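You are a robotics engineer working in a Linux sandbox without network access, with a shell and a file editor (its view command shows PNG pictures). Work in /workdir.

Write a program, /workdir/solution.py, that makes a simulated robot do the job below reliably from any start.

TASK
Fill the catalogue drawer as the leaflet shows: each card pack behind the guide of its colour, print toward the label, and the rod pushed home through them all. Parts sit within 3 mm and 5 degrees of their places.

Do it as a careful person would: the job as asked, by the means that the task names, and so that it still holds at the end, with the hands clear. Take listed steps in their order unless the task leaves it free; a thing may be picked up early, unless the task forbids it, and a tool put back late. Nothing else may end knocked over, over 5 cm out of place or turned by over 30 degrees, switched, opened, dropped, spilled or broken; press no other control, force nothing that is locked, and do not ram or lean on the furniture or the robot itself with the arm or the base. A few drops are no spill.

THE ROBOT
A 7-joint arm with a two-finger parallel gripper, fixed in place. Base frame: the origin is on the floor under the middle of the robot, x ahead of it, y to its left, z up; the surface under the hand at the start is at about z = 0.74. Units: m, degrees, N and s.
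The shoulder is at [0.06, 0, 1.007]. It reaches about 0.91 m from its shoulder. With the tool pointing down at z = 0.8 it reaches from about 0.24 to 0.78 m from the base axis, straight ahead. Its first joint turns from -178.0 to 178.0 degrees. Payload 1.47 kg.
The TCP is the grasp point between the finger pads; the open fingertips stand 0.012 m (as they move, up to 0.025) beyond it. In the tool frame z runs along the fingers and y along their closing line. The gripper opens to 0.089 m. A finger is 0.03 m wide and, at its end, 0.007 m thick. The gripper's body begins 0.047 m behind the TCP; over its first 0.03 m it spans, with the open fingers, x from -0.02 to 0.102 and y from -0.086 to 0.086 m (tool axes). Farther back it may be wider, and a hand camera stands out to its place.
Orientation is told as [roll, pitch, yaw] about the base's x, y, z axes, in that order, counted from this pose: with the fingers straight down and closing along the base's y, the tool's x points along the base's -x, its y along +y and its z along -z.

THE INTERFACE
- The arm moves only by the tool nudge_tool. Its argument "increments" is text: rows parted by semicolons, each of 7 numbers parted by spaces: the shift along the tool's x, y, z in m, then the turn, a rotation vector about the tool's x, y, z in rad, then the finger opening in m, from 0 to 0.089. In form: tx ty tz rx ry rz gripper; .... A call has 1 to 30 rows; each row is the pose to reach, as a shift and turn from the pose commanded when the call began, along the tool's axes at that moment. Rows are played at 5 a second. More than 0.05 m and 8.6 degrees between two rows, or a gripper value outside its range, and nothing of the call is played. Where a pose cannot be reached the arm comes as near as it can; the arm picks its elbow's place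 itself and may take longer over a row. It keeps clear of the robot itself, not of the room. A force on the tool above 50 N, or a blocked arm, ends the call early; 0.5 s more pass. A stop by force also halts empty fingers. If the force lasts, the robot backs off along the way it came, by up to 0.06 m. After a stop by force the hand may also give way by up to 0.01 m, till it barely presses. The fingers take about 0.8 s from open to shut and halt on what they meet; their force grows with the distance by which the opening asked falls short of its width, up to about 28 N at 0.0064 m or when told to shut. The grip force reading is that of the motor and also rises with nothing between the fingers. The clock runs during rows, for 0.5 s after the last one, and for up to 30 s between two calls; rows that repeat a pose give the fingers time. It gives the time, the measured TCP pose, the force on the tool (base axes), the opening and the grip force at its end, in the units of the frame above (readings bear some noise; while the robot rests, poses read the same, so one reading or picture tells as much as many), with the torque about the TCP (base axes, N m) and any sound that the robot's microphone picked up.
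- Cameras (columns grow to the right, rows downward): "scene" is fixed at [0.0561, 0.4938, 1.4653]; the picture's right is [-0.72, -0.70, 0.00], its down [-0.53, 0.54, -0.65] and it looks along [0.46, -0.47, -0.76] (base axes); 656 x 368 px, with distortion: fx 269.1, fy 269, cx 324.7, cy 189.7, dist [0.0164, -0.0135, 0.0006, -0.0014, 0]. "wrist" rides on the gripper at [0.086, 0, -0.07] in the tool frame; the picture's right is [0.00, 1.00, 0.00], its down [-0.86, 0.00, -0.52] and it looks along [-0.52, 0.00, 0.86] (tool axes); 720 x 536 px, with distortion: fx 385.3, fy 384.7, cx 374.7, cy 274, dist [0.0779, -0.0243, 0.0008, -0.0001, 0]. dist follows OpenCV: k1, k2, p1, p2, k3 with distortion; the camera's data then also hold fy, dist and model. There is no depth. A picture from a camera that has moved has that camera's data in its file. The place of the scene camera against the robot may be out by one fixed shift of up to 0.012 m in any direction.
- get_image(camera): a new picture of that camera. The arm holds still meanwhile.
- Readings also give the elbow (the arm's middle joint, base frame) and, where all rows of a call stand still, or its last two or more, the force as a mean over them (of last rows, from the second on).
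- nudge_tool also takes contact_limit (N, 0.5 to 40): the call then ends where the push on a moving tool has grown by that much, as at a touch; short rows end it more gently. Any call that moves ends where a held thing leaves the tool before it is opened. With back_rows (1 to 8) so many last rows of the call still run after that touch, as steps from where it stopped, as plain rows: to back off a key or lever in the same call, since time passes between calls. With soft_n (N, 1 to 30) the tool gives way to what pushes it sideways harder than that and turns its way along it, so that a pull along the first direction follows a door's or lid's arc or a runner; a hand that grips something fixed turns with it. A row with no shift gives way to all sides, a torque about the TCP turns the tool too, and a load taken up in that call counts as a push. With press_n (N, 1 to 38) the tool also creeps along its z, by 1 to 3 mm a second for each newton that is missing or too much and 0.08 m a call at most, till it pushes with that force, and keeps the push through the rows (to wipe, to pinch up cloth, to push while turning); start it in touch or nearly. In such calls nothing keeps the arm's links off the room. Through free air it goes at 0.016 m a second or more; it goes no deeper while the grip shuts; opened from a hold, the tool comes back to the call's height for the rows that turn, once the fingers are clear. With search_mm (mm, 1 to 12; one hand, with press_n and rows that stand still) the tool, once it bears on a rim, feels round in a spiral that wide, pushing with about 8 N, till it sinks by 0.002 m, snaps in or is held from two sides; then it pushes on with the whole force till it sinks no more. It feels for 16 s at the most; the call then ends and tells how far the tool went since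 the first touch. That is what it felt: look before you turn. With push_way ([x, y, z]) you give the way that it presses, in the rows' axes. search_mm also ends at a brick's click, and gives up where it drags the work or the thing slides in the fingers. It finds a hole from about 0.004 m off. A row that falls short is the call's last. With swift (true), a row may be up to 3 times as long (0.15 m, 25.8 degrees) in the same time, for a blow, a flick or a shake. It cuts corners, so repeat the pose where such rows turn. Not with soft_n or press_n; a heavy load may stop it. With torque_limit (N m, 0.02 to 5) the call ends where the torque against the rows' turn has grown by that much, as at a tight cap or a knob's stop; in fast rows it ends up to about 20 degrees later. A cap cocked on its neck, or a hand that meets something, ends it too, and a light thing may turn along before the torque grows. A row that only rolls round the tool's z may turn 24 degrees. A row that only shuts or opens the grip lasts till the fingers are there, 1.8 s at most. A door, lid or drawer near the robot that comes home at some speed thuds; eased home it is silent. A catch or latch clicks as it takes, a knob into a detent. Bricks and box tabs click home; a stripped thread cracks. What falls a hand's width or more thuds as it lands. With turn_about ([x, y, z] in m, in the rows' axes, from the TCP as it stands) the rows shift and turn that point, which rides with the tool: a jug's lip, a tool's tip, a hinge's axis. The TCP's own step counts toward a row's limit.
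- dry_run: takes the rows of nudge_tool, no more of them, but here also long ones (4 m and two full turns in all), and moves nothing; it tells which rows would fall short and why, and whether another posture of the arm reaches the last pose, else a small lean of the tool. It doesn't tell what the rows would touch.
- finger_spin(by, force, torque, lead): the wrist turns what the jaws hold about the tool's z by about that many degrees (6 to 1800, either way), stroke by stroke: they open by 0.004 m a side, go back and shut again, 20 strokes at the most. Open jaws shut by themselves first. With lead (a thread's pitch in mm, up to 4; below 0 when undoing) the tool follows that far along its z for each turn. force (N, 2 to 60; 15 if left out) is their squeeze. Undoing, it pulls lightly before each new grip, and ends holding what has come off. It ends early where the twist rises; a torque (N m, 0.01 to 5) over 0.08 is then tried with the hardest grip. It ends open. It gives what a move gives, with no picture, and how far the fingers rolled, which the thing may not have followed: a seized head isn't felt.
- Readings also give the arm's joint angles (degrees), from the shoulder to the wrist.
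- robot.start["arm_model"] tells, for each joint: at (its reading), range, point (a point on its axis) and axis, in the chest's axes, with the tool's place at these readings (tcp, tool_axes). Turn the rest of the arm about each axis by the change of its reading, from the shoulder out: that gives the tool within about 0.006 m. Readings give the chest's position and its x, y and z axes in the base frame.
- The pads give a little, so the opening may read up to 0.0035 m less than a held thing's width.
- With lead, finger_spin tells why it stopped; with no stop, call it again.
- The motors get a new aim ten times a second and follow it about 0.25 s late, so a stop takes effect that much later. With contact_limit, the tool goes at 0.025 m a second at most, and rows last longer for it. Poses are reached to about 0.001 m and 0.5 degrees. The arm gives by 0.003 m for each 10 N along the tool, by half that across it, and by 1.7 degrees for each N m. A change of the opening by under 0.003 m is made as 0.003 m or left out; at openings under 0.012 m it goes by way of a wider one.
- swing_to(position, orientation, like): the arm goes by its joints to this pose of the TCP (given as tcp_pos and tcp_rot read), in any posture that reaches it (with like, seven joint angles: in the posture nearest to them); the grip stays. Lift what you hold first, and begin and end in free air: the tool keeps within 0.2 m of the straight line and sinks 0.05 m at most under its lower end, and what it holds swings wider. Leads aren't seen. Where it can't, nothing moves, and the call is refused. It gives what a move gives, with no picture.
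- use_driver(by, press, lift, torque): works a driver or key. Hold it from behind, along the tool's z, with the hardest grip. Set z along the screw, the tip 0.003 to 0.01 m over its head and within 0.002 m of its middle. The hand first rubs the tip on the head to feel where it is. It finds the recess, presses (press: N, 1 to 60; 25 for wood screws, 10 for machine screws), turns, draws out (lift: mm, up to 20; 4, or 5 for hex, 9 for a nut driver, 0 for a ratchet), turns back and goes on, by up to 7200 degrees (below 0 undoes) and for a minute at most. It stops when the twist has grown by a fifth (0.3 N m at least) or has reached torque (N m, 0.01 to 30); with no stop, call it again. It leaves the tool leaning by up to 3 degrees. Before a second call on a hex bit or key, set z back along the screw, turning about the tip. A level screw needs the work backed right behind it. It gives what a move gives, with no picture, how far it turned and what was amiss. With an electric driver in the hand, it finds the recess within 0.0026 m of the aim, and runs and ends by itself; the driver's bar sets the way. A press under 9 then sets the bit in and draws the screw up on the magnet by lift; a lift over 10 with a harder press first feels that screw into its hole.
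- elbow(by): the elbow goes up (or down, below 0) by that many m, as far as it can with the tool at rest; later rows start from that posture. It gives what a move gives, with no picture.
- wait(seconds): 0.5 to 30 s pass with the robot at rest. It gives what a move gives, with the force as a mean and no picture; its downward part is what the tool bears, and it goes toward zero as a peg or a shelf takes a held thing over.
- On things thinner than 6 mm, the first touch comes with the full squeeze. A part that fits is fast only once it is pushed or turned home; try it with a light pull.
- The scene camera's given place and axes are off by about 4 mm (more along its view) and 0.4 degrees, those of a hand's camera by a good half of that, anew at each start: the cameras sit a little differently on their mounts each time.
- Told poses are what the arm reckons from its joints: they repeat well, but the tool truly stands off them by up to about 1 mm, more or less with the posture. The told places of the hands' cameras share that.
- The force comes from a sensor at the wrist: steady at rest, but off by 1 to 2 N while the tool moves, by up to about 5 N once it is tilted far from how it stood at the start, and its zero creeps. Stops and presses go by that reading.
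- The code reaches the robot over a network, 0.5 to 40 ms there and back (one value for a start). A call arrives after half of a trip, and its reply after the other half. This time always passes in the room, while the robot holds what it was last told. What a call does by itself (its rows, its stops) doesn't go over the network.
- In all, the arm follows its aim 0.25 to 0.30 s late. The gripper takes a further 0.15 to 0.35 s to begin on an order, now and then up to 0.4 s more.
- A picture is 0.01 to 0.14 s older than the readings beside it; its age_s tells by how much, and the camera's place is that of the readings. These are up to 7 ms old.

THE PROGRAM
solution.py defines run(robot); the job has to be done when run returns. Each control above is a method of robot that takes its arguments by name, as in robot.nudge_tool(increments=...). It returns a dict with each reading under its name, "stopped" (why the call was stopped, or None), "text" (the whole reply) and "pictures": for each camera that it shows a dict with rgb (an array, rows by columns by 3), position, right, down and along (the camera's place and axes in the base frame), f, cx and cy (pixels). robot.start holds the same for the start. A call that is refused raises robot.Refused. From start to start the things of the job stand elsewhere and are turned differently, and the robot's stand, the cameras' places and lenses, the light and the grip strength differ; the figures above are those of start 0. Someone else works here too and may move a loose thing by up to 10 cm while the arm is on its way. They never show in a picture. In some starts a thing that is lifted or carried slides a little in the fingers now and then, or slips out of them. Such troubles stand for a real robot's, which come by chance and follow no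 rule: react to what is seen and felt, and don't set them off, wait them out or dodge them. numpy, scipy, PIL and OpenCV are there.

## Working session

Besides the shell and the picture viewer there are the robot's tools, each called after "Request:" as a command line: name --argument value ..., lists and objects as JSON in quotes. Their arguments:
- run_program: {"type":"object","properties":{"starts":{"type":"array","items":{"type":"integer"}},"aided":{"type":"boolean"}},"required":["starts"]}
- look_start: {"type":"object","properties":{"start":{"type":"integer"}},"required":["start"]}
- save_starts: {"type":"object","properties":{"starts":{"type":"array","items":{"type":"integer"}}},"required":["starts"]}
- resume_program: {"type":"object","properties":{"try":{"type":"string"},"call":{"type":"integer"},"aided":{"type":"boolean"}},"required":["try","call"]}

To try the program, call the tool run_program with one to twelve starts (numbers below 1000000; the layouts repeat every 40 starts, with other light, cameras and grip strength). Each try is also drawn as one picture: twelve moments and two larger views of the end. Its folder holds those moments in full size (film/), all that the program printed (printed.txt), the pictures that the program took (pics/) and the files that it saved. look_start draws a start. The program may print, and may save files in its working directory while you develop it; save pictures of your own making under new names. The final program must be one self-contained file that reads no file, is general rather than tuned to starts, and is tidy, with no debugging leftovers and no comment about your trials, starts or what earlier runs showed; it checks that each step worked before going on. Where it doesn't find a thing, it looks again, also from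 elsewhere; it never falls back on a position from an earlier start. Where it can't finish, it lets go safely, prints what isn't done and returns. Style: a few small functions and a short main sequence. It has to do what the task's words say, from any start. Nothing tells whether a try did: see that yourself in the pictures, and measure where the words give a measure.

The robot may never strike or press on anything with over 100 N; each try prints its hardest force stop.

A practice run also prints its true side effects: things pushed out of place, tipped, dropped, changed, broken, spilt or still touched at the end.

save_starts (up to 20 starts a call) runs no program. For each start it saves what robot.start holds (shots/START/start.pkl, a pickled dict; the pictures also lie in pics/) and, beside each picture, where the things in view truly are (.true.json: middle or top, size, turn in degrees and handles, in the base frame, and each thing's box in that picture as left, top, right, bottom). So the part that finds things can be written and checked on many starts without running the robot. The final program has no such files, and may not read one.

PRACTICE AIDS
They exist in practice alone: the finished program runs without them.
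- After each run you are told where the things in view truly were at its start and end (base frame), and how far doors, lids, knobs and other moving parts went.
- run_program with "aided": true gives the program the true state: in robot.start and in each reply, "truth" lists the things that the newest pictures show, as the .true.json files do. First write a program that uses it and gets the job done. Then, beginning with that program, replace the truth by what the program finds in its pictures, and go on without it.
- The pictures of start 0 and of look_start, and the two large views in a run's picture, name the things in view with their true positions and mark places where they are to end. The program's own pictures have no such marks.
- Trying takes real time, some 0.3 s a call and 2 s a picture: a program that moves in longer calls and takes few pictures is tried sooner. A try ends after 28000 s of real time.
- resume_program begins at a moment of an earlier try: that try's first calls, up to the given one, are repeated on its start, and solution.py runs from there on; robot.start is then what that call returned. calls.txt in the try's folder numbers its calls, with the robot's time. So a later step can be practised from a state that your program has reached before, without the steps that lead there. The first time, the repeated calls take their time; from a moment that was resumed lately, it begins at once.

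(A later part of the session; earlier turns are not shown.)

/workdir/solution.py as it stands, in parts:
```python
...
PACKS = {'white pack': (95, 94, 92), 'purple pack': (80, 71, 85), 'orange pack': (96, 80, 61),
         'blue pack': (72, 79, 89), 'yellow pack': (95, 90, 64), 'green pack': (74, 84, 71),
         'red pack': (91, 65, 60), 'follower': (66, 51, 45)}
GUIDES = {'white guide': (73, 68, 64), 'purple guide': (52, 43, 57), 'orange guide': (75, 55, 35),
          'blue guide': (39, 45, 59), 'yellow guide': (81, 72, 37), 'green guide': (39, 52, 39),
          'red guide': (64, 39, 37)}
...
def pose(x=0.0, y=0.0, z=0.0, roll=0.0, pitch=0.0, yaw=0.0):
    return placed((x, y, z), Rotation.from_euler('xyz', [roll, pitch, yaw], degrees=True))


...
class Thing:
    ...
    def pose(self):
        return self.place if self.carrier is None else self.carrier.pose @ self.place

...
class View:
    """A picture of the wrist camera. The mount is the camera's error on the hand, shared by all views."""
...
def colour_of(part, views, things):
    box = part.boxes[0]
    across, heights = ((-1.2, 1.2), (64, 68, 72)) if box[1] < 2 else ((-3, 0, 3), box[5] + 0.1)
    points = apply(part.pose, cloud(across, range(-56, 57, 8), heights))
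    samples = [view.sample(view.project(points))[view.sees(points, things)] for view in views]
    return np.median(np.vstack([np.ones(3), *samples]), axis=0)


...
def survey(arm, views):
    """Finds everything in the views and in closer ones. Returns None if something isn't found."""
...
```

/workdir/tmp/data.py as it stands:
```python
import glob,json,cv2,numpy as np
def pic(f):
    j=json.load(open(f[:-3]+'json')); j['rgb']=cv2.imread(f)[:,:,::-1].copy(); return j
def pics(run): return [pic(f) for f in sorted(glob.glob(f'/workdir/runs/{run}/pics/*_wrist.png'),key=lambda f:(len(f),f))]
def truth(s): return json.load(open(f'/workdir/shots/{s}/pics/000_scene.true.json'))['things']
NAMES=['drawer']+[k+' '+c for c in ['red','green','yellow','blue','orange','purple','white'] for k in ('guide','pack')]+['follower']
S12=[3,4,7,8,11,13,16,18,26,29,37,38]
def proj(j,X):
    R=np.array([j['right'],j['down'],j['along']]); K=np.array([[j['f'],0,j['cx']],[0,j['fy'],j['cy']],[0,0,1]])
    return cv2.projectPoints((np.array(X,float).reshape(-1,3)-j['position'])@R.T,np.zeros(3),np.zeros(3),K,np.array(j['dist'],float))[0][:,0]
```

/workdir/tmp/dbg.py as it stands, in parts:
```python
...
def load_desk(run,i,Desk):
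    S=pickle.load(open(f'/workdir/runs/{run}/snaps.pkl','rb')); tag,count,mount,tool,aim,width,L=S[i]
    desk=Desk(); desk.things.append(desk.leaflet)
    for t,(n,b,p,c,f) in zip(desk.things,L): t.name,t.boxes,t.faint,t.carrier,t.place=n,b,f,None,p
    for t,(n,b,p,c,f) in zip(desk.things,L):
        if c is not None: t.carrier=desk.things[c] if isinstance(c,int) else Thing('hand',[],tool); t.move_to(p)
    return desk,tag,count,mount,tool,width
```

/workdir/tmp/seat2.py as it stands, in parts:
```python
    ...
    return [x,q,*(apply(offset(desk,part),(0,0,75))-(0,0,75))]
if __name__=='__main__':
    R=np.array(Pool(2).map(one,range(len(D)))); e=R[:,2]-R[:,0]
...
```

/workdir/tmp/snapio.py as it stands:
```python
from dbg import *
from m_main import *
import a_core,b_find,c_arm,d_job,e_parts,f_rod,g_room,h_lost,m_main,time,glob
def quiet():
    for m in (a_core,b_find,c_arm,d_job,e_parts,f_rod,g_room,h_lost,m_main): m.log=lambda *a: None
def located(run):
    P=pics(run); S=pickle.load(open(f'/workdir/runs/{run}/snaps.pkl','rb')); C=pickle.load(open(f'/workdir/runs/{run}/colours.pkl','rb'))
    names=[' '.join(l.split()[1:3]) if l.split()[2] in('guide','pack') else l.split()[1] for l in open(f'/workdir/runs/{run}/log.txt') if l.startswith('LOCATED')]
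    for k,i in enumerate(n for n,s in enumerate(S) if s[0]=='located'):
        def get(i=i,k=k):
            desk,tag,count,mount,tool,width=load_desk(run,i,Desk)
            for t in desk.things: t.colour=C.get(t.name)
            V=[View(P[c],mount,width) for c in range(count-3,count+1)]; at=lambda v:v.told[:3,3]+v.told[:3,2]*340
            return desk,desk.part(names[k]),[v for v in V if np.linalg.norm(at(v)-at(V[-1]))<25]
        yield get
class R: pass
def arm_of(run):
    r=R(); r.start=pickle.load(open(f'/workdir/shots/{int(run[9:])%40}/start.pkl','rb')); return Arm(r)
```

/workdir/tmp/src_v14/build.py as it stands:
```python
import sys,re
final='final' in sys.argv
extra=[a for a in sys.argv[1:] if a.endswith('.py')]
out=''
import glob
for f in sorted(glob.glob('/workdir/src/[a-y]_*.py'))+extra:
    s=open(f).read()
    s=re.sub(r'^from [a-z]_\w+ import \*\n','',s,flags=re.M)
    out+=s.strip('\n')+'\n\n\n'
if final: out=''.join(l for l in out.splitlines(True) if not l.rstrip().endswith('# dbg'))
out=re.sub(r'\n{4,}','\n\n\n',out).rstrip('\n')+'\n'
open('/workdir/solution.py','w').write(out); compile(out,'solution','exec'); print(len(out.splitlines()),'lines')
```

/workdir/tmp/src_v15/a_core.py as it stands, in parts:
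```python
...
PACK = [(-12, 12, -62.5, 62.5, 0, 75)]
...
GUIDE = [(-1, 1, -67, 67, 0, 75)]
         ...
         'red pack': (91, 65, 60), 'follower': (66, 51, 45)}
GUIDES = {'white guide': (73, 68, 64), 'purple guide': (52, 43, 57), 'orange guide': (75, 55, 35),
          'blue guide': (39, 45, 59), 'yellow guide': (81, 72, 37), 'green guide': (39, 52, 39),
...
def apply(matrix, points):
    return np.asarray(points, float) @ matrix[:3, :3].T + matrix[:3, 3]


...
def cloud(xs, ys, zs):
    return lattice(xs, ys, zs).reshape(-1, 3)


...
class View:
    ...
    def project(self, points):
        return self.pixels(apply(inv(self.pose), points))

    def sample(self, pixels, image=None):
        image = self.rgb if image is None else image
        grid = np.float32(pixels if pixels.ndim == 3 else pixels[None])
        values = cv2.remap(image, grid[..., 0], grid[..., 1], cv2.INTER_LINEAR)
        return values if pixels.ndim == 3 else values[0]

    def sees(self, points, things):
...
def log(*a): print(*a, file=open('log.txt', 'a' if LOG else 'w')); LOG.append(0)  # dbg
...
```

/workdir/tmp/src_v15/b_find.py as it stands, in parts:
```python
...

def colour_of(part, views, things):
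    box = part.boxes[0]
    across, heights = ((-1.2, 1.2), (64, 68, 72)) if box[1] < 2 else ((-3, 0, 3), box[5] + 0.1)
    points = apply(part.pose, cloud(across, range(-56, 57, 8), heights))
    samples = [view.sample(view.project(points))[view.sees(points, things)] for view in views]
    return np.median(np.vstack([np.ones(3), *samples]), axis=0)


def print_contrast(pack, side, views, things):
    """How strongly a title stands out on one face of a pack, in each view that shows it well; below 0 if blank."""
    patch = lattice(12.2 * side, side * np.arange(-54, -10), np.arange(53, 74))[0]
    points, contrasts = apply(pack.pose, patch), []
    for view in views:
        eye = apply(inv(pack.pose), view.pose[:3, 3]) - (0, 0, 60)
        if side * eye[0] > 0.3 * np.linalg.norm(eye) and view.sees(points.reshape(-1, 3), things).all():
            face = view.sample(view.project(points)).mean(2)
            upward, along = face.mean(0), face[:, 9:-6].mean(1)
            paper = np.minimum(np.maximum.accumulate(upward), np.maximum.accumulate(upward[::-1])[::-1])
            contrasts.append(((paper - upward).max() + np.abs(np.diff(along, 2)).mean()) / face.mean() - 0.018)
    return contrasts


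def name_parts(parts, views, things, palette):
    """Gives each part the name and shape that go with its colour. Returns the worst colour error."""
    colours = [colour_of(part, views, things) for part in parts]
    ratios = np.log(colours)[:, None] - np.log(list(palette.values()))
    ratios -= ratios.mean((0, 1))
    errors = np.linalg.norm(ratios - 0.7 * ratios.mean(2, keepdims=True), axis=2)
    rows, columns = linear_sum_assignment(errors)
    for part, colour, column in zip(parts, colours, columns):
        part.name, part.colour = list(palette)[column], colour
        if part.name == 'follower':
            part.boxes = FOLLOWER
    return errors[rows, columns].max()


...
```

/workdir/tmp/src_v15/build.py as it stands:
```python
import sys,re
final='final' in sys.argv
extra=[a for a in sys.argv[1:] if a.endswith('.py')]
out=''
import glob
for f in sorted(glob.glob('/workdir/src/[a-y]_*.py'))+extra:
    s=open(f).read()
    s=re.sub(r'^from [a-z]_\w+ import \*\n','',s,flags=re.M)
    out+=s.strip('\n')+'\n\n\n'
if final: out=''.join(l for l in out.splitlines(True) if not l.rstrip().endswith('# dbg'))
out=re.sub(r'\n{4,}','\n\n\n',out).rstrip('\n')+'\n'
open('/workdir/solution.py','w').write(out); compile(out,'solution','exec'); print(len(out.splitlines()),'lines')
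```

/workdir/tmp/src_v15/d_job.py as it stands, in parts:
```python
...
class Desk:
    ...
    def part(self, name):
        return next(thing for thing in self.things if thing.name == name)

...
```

```bash
cd /workdir; cat > tmp/c2905.py <<'E'
import sys,glob,json,numpy as np
sys.path.insert(0,'/workdir')
import solution as S
from solution import *
from PIL import Image
np.set_printoptions(precision=2,suppress=True,linewidth=200)
def load(f,mount,opening=89):
    p=json.load(open(f[:-4]+'.json')); p['rgb']=np.array(Image.open(f).convert('RGB')); return View(p,mount,opening)
F=sorted(glob.glob('/workdir/runs/096_start2905/pics/*_wrist.png'))
class A:
    mount=np.zeros(6); k=6
    def look(self,*a,**k): self.k+=1; return [load(F[self.k-1],self.mount)]
arm=A(); views=[load(f,arm.mount) for f in F[:6]]
desk=survey(arm,views)
import pickle; pickle.dump((desk,[v.lens for v in views],arm.mount),open('/workdir/tmp/d2905.pkl','wb'))
for t in desk.things:
    if t.colour is not None:
        print(t.name,t.pose[:2,3].round(),100*t.colour,{**PACKS,**GUIDES}[t.name])
        if t.name in('yellow pack','orange pack'):
            print('   ',[(i,(100*c).round().tolist()) for i,v in enumerate(views) if (c:=colour_of(t,[v],desk.things)).min()<1])
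W=Image.new('RGB',(1440,714))
for i,f in enumerate([F[10],F[11],F[12],F[13],F[-3]]): W.paste(Image.open(f).resize((480,357)),(i%3*480,i//3*357))
W.paste(Image.open('/workdir/runs/096_start2905/pics/000_scene.png').resize((480,270)),(960,357))
W.save('/workdir/tmp/c2905.png')
E
timeout 200 python tmp/c2905.py; cat tmp/col.py | head -40
```

```text
from data import *
import collections
out=collections.defaultdict(list)
src=[(s,j) for s in S12 for j in pics(f'008_start{s}')[1:]]+[(s,pic(f'/workdir/shots/{s}/pics/000_wrist.png')) for s in range(40)]
for s,j in src:
    th=truth(s); im=cv2.blur(j['rgb'],(3,3)).astype(np.float32)/255
    for n,t in zip(NAMES,th):
        c=np.array(t['centre']); a=np.radians(t['yaw']); u=np.array([np.cos(a),np.sin(a),0]); v=np.array([-u[1],u[0],0])
        if n=='drawer': pts=[('floor',np.r_[c[:2],0.754]),('front',np.r_[c[:2],0.834]+0.117*u),('table',np.r_[c[:2],0.74]+0.17*u+0.09*v)]
        elif 'guide' in n:
            d=np.array(j['position'])-c; k=abs(d@u)/d[2]
            pts=[(n,np.r_[c[:2],0.81])] if 0.25<k<0.8 else []
        else: pts=[(n,np.r_[c[:2],0.821])]
        for m,X in pts:
            if (X-j['position'])@np.array(j['along'])<0.7*np.linalg.norm(X-j['position']): continue
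            x,y=proj(j,X)[0]
            if 5<x<715 and 5<y<340: out[m].append(im[int(y),int(x)])
for m,v in out.items():
    h=cv2.cvtColor(np.array(v)[None],cv2.COLOR_RGB2HSV)[0]; h[:,0]=(h[:,0]+40)%360-40
    print('%-13s'%m,len(v),*[np.percentile(h[:,i],[3,15,50,85,97]).round(0 if i==0 else 2) for i in range(3)])Traceback (most recent call last):
  File "/workdir/tmp/c2905.py", line 16, in <module>
    for t in desk.things:
             ^^^^^^^^^^^
AttributeError: 'NoneType' object has no attribute 'things'
```

View /workdir/tmp/c2905.png

```text
The path /workdir/tmp/c2905.png does not exist. Please provide a valid path.
```

```bash
cd /workdir; python - <<'E'
import glob
from PIL import Image,ImageDraw
F=sorted(glob.glob('runs/096_start2905/pics/*_wrist.png'))
W=Image.new('RGB',(1680,1074)); D=ImageDraw.Draw(W)
for i,f in enumerate(F[:40]+F[-3:-1]):
    W.paste(Image.open(f).resize((240,179)),(i%7*240,i//7*179)); D.text((i%7*240+2,i//7*179+2),str(i),fill=(255,255,0))
W.save('tmp/c2905.png')
E
```

```text
(no output)
```

View /workdir/tmp/c2905.png

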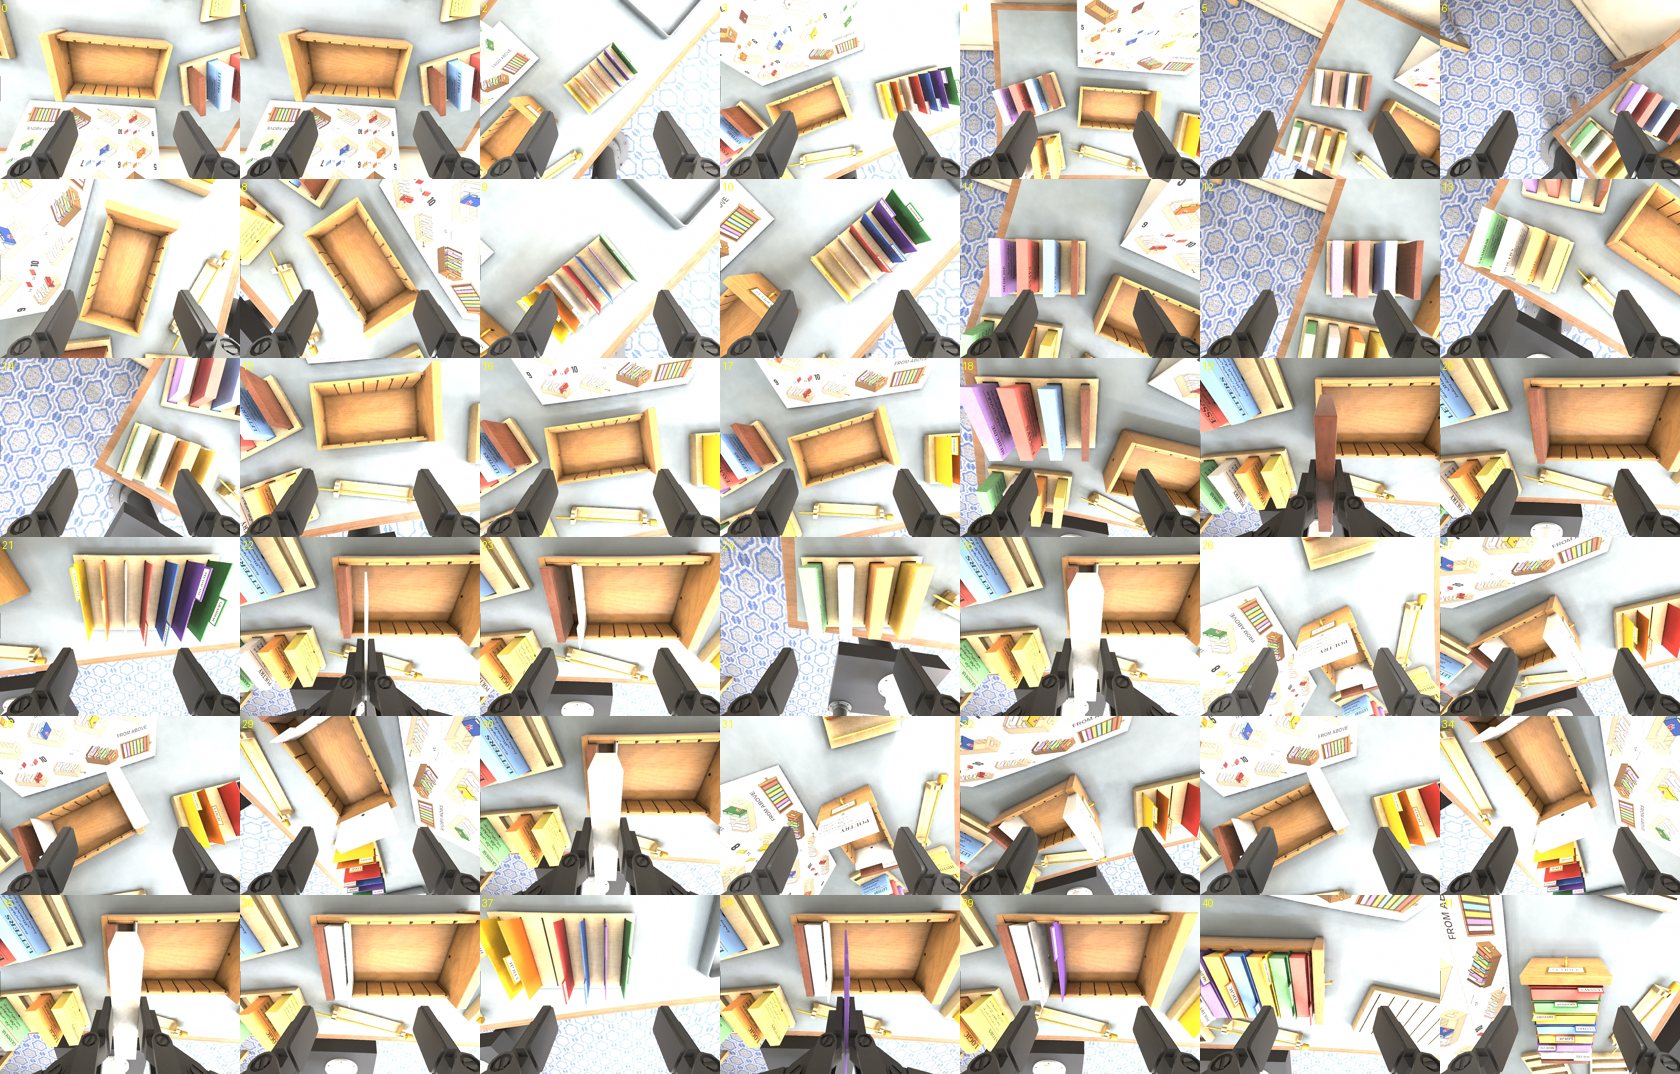

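```bash
cd /workdir/tmp; cat > hue_set.py <<'E'
from snapio import *
import os,json
from PIL import Image
from multiprocessing import Pool
quiet()
def load(f,mount):
    p=json.load(open(f[:-4]+'.json')); p['rgb']=np.array(Image.open(f).convert('RGB')); return View(p,mount,89)
def samples(t,V,things,pts):
    P=apply(t.pose,pts); return np.vstack([v.sample(v.project(P))[v.sees(P,things)] for v in V])
def one(d):
    try:
        F=sorted(glob.glob(d+'/pics/*_wrist.png'))
        if os.path.exists(d+'/snaps.pkl'):
            desk,tag,count,mount,tool,width=load_desk(d[14:],0,Desk)
            if tag!='survey' or count!=15: return None
            V=[load(f,mount) for f in F[1:16]]
        else:
            class A:
                mount=np.zeros(6); k=7
                def look(self,*a,**k): self.k+=1; return [load(F[self.k-1],self.mount)]
            arm=A(); V=[load(f,arm.mount) for f in F[1:7]]; desk=survey(arm,V)
            a,b=desk.part('yellow pack'),desk.part('orange pack'); print('yellow at',a.pose[:2,3]); a.name,b.name=b.name,a.name
        out={}
        for n in PACKS:
            t=desk.part(n); h=t.boxes[0][1]+0.2; t.boxes=PACK
        for n in PACKS:
            t=desk.part(n)
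            out[n]=[samples(t,V,desk.things,p) for p in (cloud((-3,0,3),range(-56,57,8),75.1),cloud((-12.2,12.2),range(-56,57,8),(48,56,64)))]
        for n in GUIDES: desk.part(n).boxes=GUIDE
        for n in GUIDES:
            t=desk.part(n)
            out[n]=[samples(t,V,desk.things,p) for p in (cloud((-1.2,1.2),range(-56,57,8),(64,68,72)),cloud((-1.2,1.2),range(-56,57,8),(48,56,64)))]
        return d[14:],out
    except Exception as e: print(d,repr(e))
if __name__=='__main__':
    seen={}
    for d in sorted(glob.glob('/workdir/runs/0[3-8]*_start*')):
        if os.path.exists(d+'/snaps.pkl'): seen.setdefault(d.split('start')[1],d)
    R=[r for r in Pool(2).map(one,['/workdir/runs/096_start2905']+list(seen.values()),1) if r]; print(len(R)); pickle.dump(R,open('hue.pkl','wb'))
E
time timeout 200 python hue_set.py
cat > hue.py <<'E'
from snapio import *
R=pickle.load(open('hue.pkl','rb'))
def err(C,pal,w=0.7):
    r=np.log(C)[:,None]-np.log(list(pal.values())); r-=r.mean((0,1))
    return np.linalg.norm(r-w*r.mean(2,keepdims=True),axis=2)
def margin(E):
    m=[]
    for i in range(len(E)):
        F=E.copy(); F[i,i]=9; a,b=linear_sum_assignment(F); m.append(F[a,b].sum()-np.trace(E))
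    return min(m)
med=lambda s:np.median(s,0)
def unclipped(s):
    k=s.max(1)<=max(0.97,np.percentile(s.max(1),20)); return np.median(s[k],0)
for n in PACKS: print(n,100*med(R[0][1][n][0]),100*med(R[0][1][n][1]),'side mean',(100*np.mean([med(r[n][1]) for _,r in R],0)).round())
for pal in (PACKS,GUIDES):
    SP={n:100*np.mean([unclipped(r[n][1]) for _,r in R],0) for n in pal}
    M={'top':lambda r:err([med(r[n][0]) for n in pal],pal),'side':lambda r:err([unclipped(r[n][1]) for n in pal],pal),'sideown':lambda r:err([unclipped(r[n][1]) for n in pal],SP)}
    M['both']=lambda r:(M['top'](r)+M['side'](r))/2; M['bothown']=lambda r:(M['top'](r)+M['sideown'](r))/2
    for k,f in M.items():
        E=[f(r) for _,r in R]; m=np.array([margin(e) for e in E]); o=np.argsort(m)[:4]
        print(k,'2905',m[0].round(3),'median',np.median(m).round(3),[(R[i][0],float(m[i].round(3))) for i in o],'worst err',np.sort([e.diagonal().max() for e in E])[-3:])
E
python hue.py
```

```text
yellow at [347.8  169.31]
97
white pack [99.93 99.94 99.94] [86.07 86.25 80.66] side mean [67. 64. 60.]
purple pack [99.93 99.13 99.92] [87.81 78.26 90.86] side mean [64. 54. 64.]
orange pack [99.93 99.93 85.13] [90.79 74.92 56.62] side mean [70. 56. 40.]
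blue pack [99.9  99.94 99.94] [68.92 71.47 79.77] side mean [50. 53. 60.]
yellow pack [99.92 99.93 88.71] [97.6  96.35 79.45] side mean [80. 74. 51.]
green pack [99.88 99.93 98.55] [80.81 91.67 78.16] side mean [61. 70. 58.]
red pack [99.92 90.06 84.78] [82.98 59.7  57.21] side mean [62. 43. 41.]
follower [92.57 74.08 65.61] [81.72 66.14 57.71] side mean [57. 45. 38.]
top 2905 -0.003 median 0.17 [('096_start2905', -0.003), ('075_start360', 0.01), ('046_start260', 0.116), ('069_start273', 0.122)] worst err [0.04 0.1  0.21]
side 2905 0.033 median 0.079 [('069_start276', -0.017), ('073_start324', -0.006), ('039_start235', 0.002), ('075_start347', 0.004)] worst err [0.19 0.21 0.22]
sideown 2905 0.027 median 0.156 [('096_start2905', 0.027000000700354576), ('088_start1674', 0.11999999731779099), ('046_start258', 0.12200000137090683), ('088_start1545', 0.12399999797344208)] worst err [0.12 0.14 0.14]
both 2905 0.031 median 0.152 [('096_start2905', 0.031), ('075_start360', 0.083), ('046_start260', 0.107), ('069_start290', 0.128)] worst err [0.11 0.12 0.13]
bothown 2905 0.012 median 0.213 [('096_start2905', 0.012), ('075_start360', 0.096), ('046_start260', 0.139), ('075_start345', 0.14)] worst err [0.07 0.08 0.14]
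top 2905 0.184 median 0.296 [('039_start228', 0.167), ('044_start248', 0.172), ('069_start273', 0.175), ('096_start2905', 0.184)] worst err [0.16 0.17 0.19]
side 2905 0.103 median 0.278 [('096_start2905', 0.103), ('039_start228', 0.159), ('039_start236', 0.167), ('069_start273', 0.178)] worst err [0.18 0.18 0.18]
sideown 2905 0.128 median 0.302 [('096_start2905', 0.12800000607967377), ('055_start268', 0.1809999942779541), ('044_start247', 0.2029999941587448), ('039_start236', 0.20499999821186066)] worst err [0.15 0.15 0.17]
both 2905 0.144 median 0.289 [('096_start2905', 0.144), ('039_start228', 0.163), ('069_start273', 0.177), ('039_start236', 0.191)] worst err [0.17 0.17 0.18]
bothown 2905 0.156 median 0.304 [('096_start2905', 0.156), ('039_start228', 0.193), ('069_start273', 0.197), ('044_start248', 0.2)] worst err [0.15 0.16 0.18]
real	0m53.413s
user	1m35.807s
sys	0m2.595s
```

```bash
cd /workdir/tmp; sed -i 's/^            out\[n\]=\[samples(t,V,desk.things,p) for p in \(.*\)\]$/            out[n]=[samples(t,V,desk.things,p) for p in \1]+[samples(t,V,desk.without(t),cloud(0,range(-56,57,8),(35,45,55)))]/' hue_set.py; timeout 200 python hue_set.py
python - <<'E'
s=open('hue.py').read(); s=s[:s.index('for n in PACKS: print')]
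s+='''
def shade(s,p):
    l=s.sum(1); return np.median(s[l<=np.percentile(l,p)],0)
def weak(E,N):
    b=[]
    for i in range(len(E)):
        F=E.copy(); F[i,i]=9; a,c=linear_sum_assignment(F); b.append((F[a,c].sum(),[N[k][:3] for k in a if c[k]!=k]))
    return min(b)[1]
for pal in (PACKS,GUIDES):
  for p in (30,50):
    SP={n:np.round(100*np.mean([shade(r[n][2],p) for _,r in R[1:]],0)) for n in pal}
    print(p,{n:tuple(int(x) for x in v) for n,v in SP.items()})
    if pal is PACKS: print('  2905',[(100*shade(R[0][1][n][2],p)).round().tolist() for n in pal])
    top=lambda r:err([med(r[n][0]) for n in pal],pal)
    M={'own':lambda r:err([shade(r[n][2],p) for n in pal],SP),'own.9':lambda r:err([shade(r[n][2],p) for n in pal],SP,0.9),'same.9':lambda r:err([shade(r[n][2],p) for n in pal],pal,0.9)}
    M['both own.9']=lambda r:(top(r)+M['own.9'](r))/2; M['both same.9']=lambda r:(top(r)+M['same.9'](r))/2
    for k,f in M.items():
        E=[f(r) for _,r in R]; m=np.array([margin(e) for e in E]); o=np.argsort(m)[:3]
        print('  ',k,'2905 %.3f median %.3f'%(m[0],np.median(m)),[(R[i][0][9:],'%.3f'%m[i],weak(E[i],list(pal))) for i in o],'worst %.2f'%max(e.diagonal().max() for e in E))
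'''
open('hue2.py','w').write(s)
E
python hue2.py
```

```text
yellow at [347.8  169.31]
97
Traceback (most recent call last):
  File "/workdir/tmp/hue2.py", line 24, in <module>
    SP={n:np.round(100*np.mean([shade(r[n][2],p) for _,r in R[1:]],0)) for n in pal}
                                ~~~~~^^^^^^^^^^^
  File "/workdir/tmp/hue2.py", line 16, in shade
    l=s.sum(1); return np.median(s[l<=np.percentile(l,p)],0)
                                      ~~~~~~~~~~~~~^^^^^
    return _quantile_unchecked(
        a, q, axis, out, overwrite_input, method, keepdims, weights)
    return _ureduce(a,
                    func=_quantile_ureduce_func,
    ...<5 lines>...
                    overwrite_input=overwrite_input,
                    method=method)
    r = func(a, **kwargs)
    result = _quantile(arr,
                       quantiles=q,
    ...<2 lines>...
                       out=out,
                       weights=wgt)
    slices_having_nans = np.isnan(arr[-1, ...])
                                  ~~~^^^^^^^^^
IndexError: index -1 is out of bounds for axis 0 with size 0
```

```bash
cd /workdir/tmp; python - <<'E'
import pickle
R=pickle.load(open('hue.pkl','rb'))
bad=[(d,n,[len(x) for x in r[n]]) for d,r in R for n in r if min(len(x) for x in r[n])<5]
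print(len(bad),bad[:12]); print([len(x) for x in R[0][1]['red pack']])
E
grep -n "out\[n\]" hue_set.py
```

```text
1 [('069_start290', 'yellow pack', [18, 5, 0])]
[219, 244, 242]
28:            out[n]=[samples(t,V,desk.things,p) for p in (cloud((-3,0,3),range(-56,57,8),75.1),cloud((-12.2,12.2),range(-56,57,8),(48,56,64)))]+[samples(t,V,desk.without(t),cloud(0,range(-56,57,8),(35,45,55)))]
32:            out[n]=[samples(t,V,desk.things,p) for p in (cloud((-1.2,1.2),range(-56,57,8),(64,68,72)),cloud((-1.2,1.2),range(-56,57,8),(48,56,64)))]+[samples(t,V,desk.without(t),cloud(0,range(-56,57,8),(35,45,55)))]
```

```bash
cd /workdir/tmp; sed -i 's/^def shade(s,p):/for _,r in R:\n    for n in r: r[n][2]=np.vstack([r[n][2],r[n][0][::3]])\ndef shade(s,p):/; s/for p in (30,50)/for p in (25,40)/' hue2.py; python hue2.py
```

```text
25 {'white pack': (80, 76, 72), 'purple pack': (61, 50, 60), 'orange pack': (75, 60, 44), 'blue pack': (53, 56, 64), 'yellow pack': (81, 75, 51), 'green pack': (56, 65, 53), 'red pack': (68, 47, 45), 'follower': (52, 40, 34)}
  2905 [[94.0, 93.0, 89.0], [87.0, 75.0, 89.0], [96.0, 79.0, 59.0], [68.0, 71.0, 80.0], [98.0, 90.0, 60.0], [80.0, 90.0, 76.0], [87.0, 61.0, 59.0], [66.0, 55.0, 50.0]]
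   own 2905 0.150 median 0.200 [('290', '0.062', ['ora', 'yel']), ('248', '0.085', ['ora', 'yel']), ('1631', '0.089', ['ora', 'yel'])] worst 0.15
   own.9 2905 0.132 median 0.155 [('290', '0.057', ['ora', 'fol']), ('338', '0.072', ['ora', 'fol']), ('252', '0.077', ['ora', 'fol'])] worst 0.10
   same.9 2905 0.088 median 0.105 [('290', '0.051', ['red', 'fol']), ('321', '0.052', ['red', 'fol']), ('245', '0.061', ['red', 'fol'])] worst 0.10
   both own.9 2905 0.070 median 0.172 [('2905', '0.070', ['ora', 'yel']), ('360', '0.101', ['ora', 'yel']), ('290', '0.115', ['ora', 'yel'])] worst 0.13
   both same.9 2905 0.056 median 0.153 [('2905', '0.056', ['ora', 'yel']), ('360', '0.087', ['ora', 'yel']), ('290', '0.113', ['ora', 'yel'])] worst 0.12
40 {'white pack': (86, 83, 80), 'purple pack': (66, 56, 68), 'orange pack': (81, 66, 49), 'blue pack': (57, 62, 71), 'yellow pack': (87, 82, 55), 'green pack': (61, 72, 59), 'red pack': (75, 51, 49), 'follower': (55, 42, 35)}
  2905 [[100.0, 100.0, 99.0], [92.0, 81.0, 97.0], [98.0, 85.0, 62.0], [71.0, 74.0, 83.0], [100.0, 99.0, 80.0], [89.0, 97.0, 83.0], [91.0, 67.0, 64.0], [74.0, 64.0, 55.0]]
   own 2905 0.125 median 0.195 [('269', '0.077', ['ora', 'yel']), ('290', '0.085', ['ora', 'yel']), ('1631', '0.098', ['ora', 'yel'])] worst 0.14
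   own.9 2905 0.092 median 0.155 [('2905', '0.092', ['ora', 'yel']), ('345', '0.108', ['ora', 'fol']), ('290', '0.108', ['ora', 'yel'])] worst 0.14
   same.9 2905 0.095 median 0.109 [('252', '0.054', ['red', 'fol']), ('245', '0.066', ['red', 'fol']), ('254', '0.066', ['red', 'fol'])] worst 0.11
   both own.9 2905 0.044 median 0.170 [('2905', '0.044', ['ora', 'yel']), ('360', '0.093', ['ora', 'yel']), ('290', '0.125', ['ora', 'yel'])] worst 0.15
   both same.9 2905 0.046 median 0.154 [('2905', '0.046', ['ora', 'yel']), ('360', '0.093', ['ora', 'yel']), ('273', '0.120', ['ora', 'yel'])] worst 0.14
25 {'white guide': (56, 50, 45), 'purple guide': (34, 28, 39), 'orange guide': (56, 38, 21), 'blue guide': (31, 32, 40), 'yellow guide': (61, 51, 25), 'green guide': (28, 35, 26), 'red guide': (49, 31, 29)}
   own 2905 0.136 median 0.227 [('290', '0.025', ['ora', 'yel']), ('26', '0.101', ['ora', 'yel']), ('306', '0.102', ['ora', 'yel'])] worst 0.26
   own.9 2905 0.109 median 0.188 [('290', '0.044', ['ora', 'yel']), ('266', '0.108', ['ora', 'yel']), ('2905', '0.109', ['ora', 'yel'])] worst 0.25
   same.9 2905 0.150 median 0.164 [('329', '0.021', ['ora', 'yel']), ('273', '0.030', ['ora', 'yel']), ('337', '0.030', ['ora', 'yel'])] worst 0.30
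   both own.9 2905 0.146 median 0.247 [('290', '0.125', ['ora', 'yel']), ('2905', '0.146', ['ora', 'yel']), ('236', '0.165', ['ora', 'yel'])] worst 0.22
   both same.9 2905 0.167 median 0.231 [('273', '0.103', ['ora', 'yel']), ('1674', '0.139', ['ora', 'yel']), ('329', '0.154', ['ora', 'yel'])] worst 0.23
40 {'white guide': (58, 52, 48), 'purple guide': (36, 30, 41), 'orange guide': (59, 41, 24), 'blue guide': (32, 34, 43), 'yellow guide': (65, 54, 27), 'green guide': (30, 38, 28), 'red guide': (51, 32, 30)}
   own 2905 0.149 median 0.223 [('236', '0.070', ['ora', 'yel']), ('290', '0.106', ['ora', 'yel']), ('2905', '0.149', ['ora', 'yel'])] worst 0.23
   own.9 2905 0.123 median 0.198 [('236', '0.087', ['ora', 'yel']), ('337', '0.090', ['ora', 'yel']), ('260', '0.101', ['ora', 'yel'])] worst 0.22
   same.9 2905 0.168 median 0.205 [('337', '0.066', ['ora', 'yel']), ('273', '0.071', ['ora', 'yel']), ('260', '0.075', ['ora', 'yel'])] worst 0.26
   both own.9 2905 0.153 median 0.240 [('273', '0.147', ['ora', 'yel']), ('236', '0.151', ['ora', 'yel']), ('2905', '0.153', ['ora', 'yel'])] worst 0.21
   both same.9 2905 0.176 median 0.249 [('273', '0.123', ['ora', 'yel']), ('236', '0.170', ['ora', 'yel']), ('2905', '0.176', ['ora', 'yel'])] worst 0.22
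```

```bash
cd /workdir; python - <<'E'
p='/workdir/src/b_find.py'; s=open(p).read()
old=s[s.index("def colour_of("):s.index("def print_contrast(")]
new='''def colours_at(points, views, things):
    return np.vstack([np.ones(3), *(view.sample(view.project(points))[view.sees(points, things)] for view in views)])


def colour_of(part, views, things):
    box = part.boxes[0]
    across, heights = ((-1.2, 1.2), (64, 68, 72)) if box[1] < 2 else ((-3, 0, 3), box[5] + 0.1)
    return np.median(colours_at(apply(part.pose, cloud(across, range(-56, 57, 8), heights)), views, things), axis=0)


def shade_of(part, views, things):
    """The colour of the darkest quarter of what shows of a part."""
    points = apply(part.pose, cloud(0, range(-56, 57, 8), (35, 45, 55, 75)))
    colours = colours_at(points, views, [thing for thing in things if thing is not part])
    return np.median(colours[colours.sum(1) <= np.percentile(colours.sum(1), 25)], axis=0)


'''
s=s.replace(old,new)
a='''    colours = [colour_of(part, views, things) for part in parts]
    ratios = np.log(colours)[:, None]'''
assert a in s
s=s.replace(a,'''    telling = colours = [colour_of(part, views, things) for part in parts]
    if palette is PACKS and sum(green > 0.98 for _, green, _ in colours) > 1:  # overexposed tops all look alike
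        telling, palette = [shade_of(part, views, things) for part in parts], PACKS_IN_SHADE
    ratios = np.log(telling)[:, None]''')
open(p,'w').write(s)
p='/workdir/src/a_core.py'; s=open(p).read()
s=s.replace("GUIDES = {'white guide': (73","""PACKS_IN_SHADE = {'white pack': (80, 76, 72), 'purple pack': (61, 50, 60), 'orange pack': (75, 60, 44),
                  'blue pack': (53, 56, 64), 'yellow pack': (81, 75, 51), 'green pack': (56, 65, 53),
                  'red pack': (68, 47, 45), 'follower': (52, 40, 34)}
GUIDES = {'white guide': (73""",1)
open(p,'w').write(s)
s=open('/workdir/tmp/hue2.py').read(); s=s[:s.index('for pal in (PACKS,GUIDES)')]+'''
out=[]
for d,r in R:
    C=[med(r[n][0]) for n in PACKS]; glare=sum(c[1]>0.98 for c in C)>1
    E=err([shade(r[n][2],25) for n in PACKS],PACKS_IN_SHADE) if glare else err(C,PACKS)
    out.append((round(float(margin(E)),3),d[9:],bool(glare),round(float(E.diagonal().max()),2)))
print(sorted(out)[:5]); print([o for o in out if o[2]])
'''
open('/workdir/tmp/hue3.py','w').write(s)
s=open('/workdir/tmp/c2905.py').read(); s=s[:s.index('import pickle')].replace('k=6','k=7').replace('F[:6]','F[1:7]')+"print([(n,desk.part(n).pose[:2,3].round().tolist()) for n in PACKS])\n"
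open('/workdir/tmp/c2905.py','w').write(s)
import glob
from PIL import Image,ImageDraw
F=sorted(glob.glob('runs/096_start2689/pics/*_wrist.png'))
W=Image.new('RGB',(1680,537)); D=ImageDraw.Draw(W)
for i,f in enumerate(F[3:24]):
    W.paste(Image.open(f).resize((240,179)),(i%7*240,i//7*179)); D.text((i%7*240+2,i//7*179+2),f[-13:-10],fill=(255,255,0))
W.save('tmp/c2689.png')
E
cd src; python build.py final; cd ../tmp; python hue3.py; python c2905.py; cd ..; awk 'length>120' solution.py; cp solution.py tmp/final_v4.py; md5sum solution.py
```

```text
1813 lines
[(0.089, '1631', True, 0.08), (0.128, '280', False, 0.03), (0.135, '342', False, 0.03), (0.136, '253', False, 0.04), (0.142, '290', False, 0.04)]
[(0.15, '2905', True, 0.08), (0.152, '260', True, 0.05), (0.163, '273', True, 0.06), (0.173, '295', True, 0.08), (0.202, '360', True, 0.04), (0.089, '1631', True, 0.08)]
[('white pack', [338.0, 224.0]), ('purple pack', [546.0, 281.0]), ('orange pack', [348.0, 169.0]), ('blue pack', [582.0, 174.0]), ('yellow pack', [357.0, 114.0]), ('green pack', [329.0, 280.0]), ('red pack', [564.0, 227.0]), ('follower', [599.0, 121.0])]
9a83af50f85d237ce90dd4dbfe46dd5c  solution.py
```

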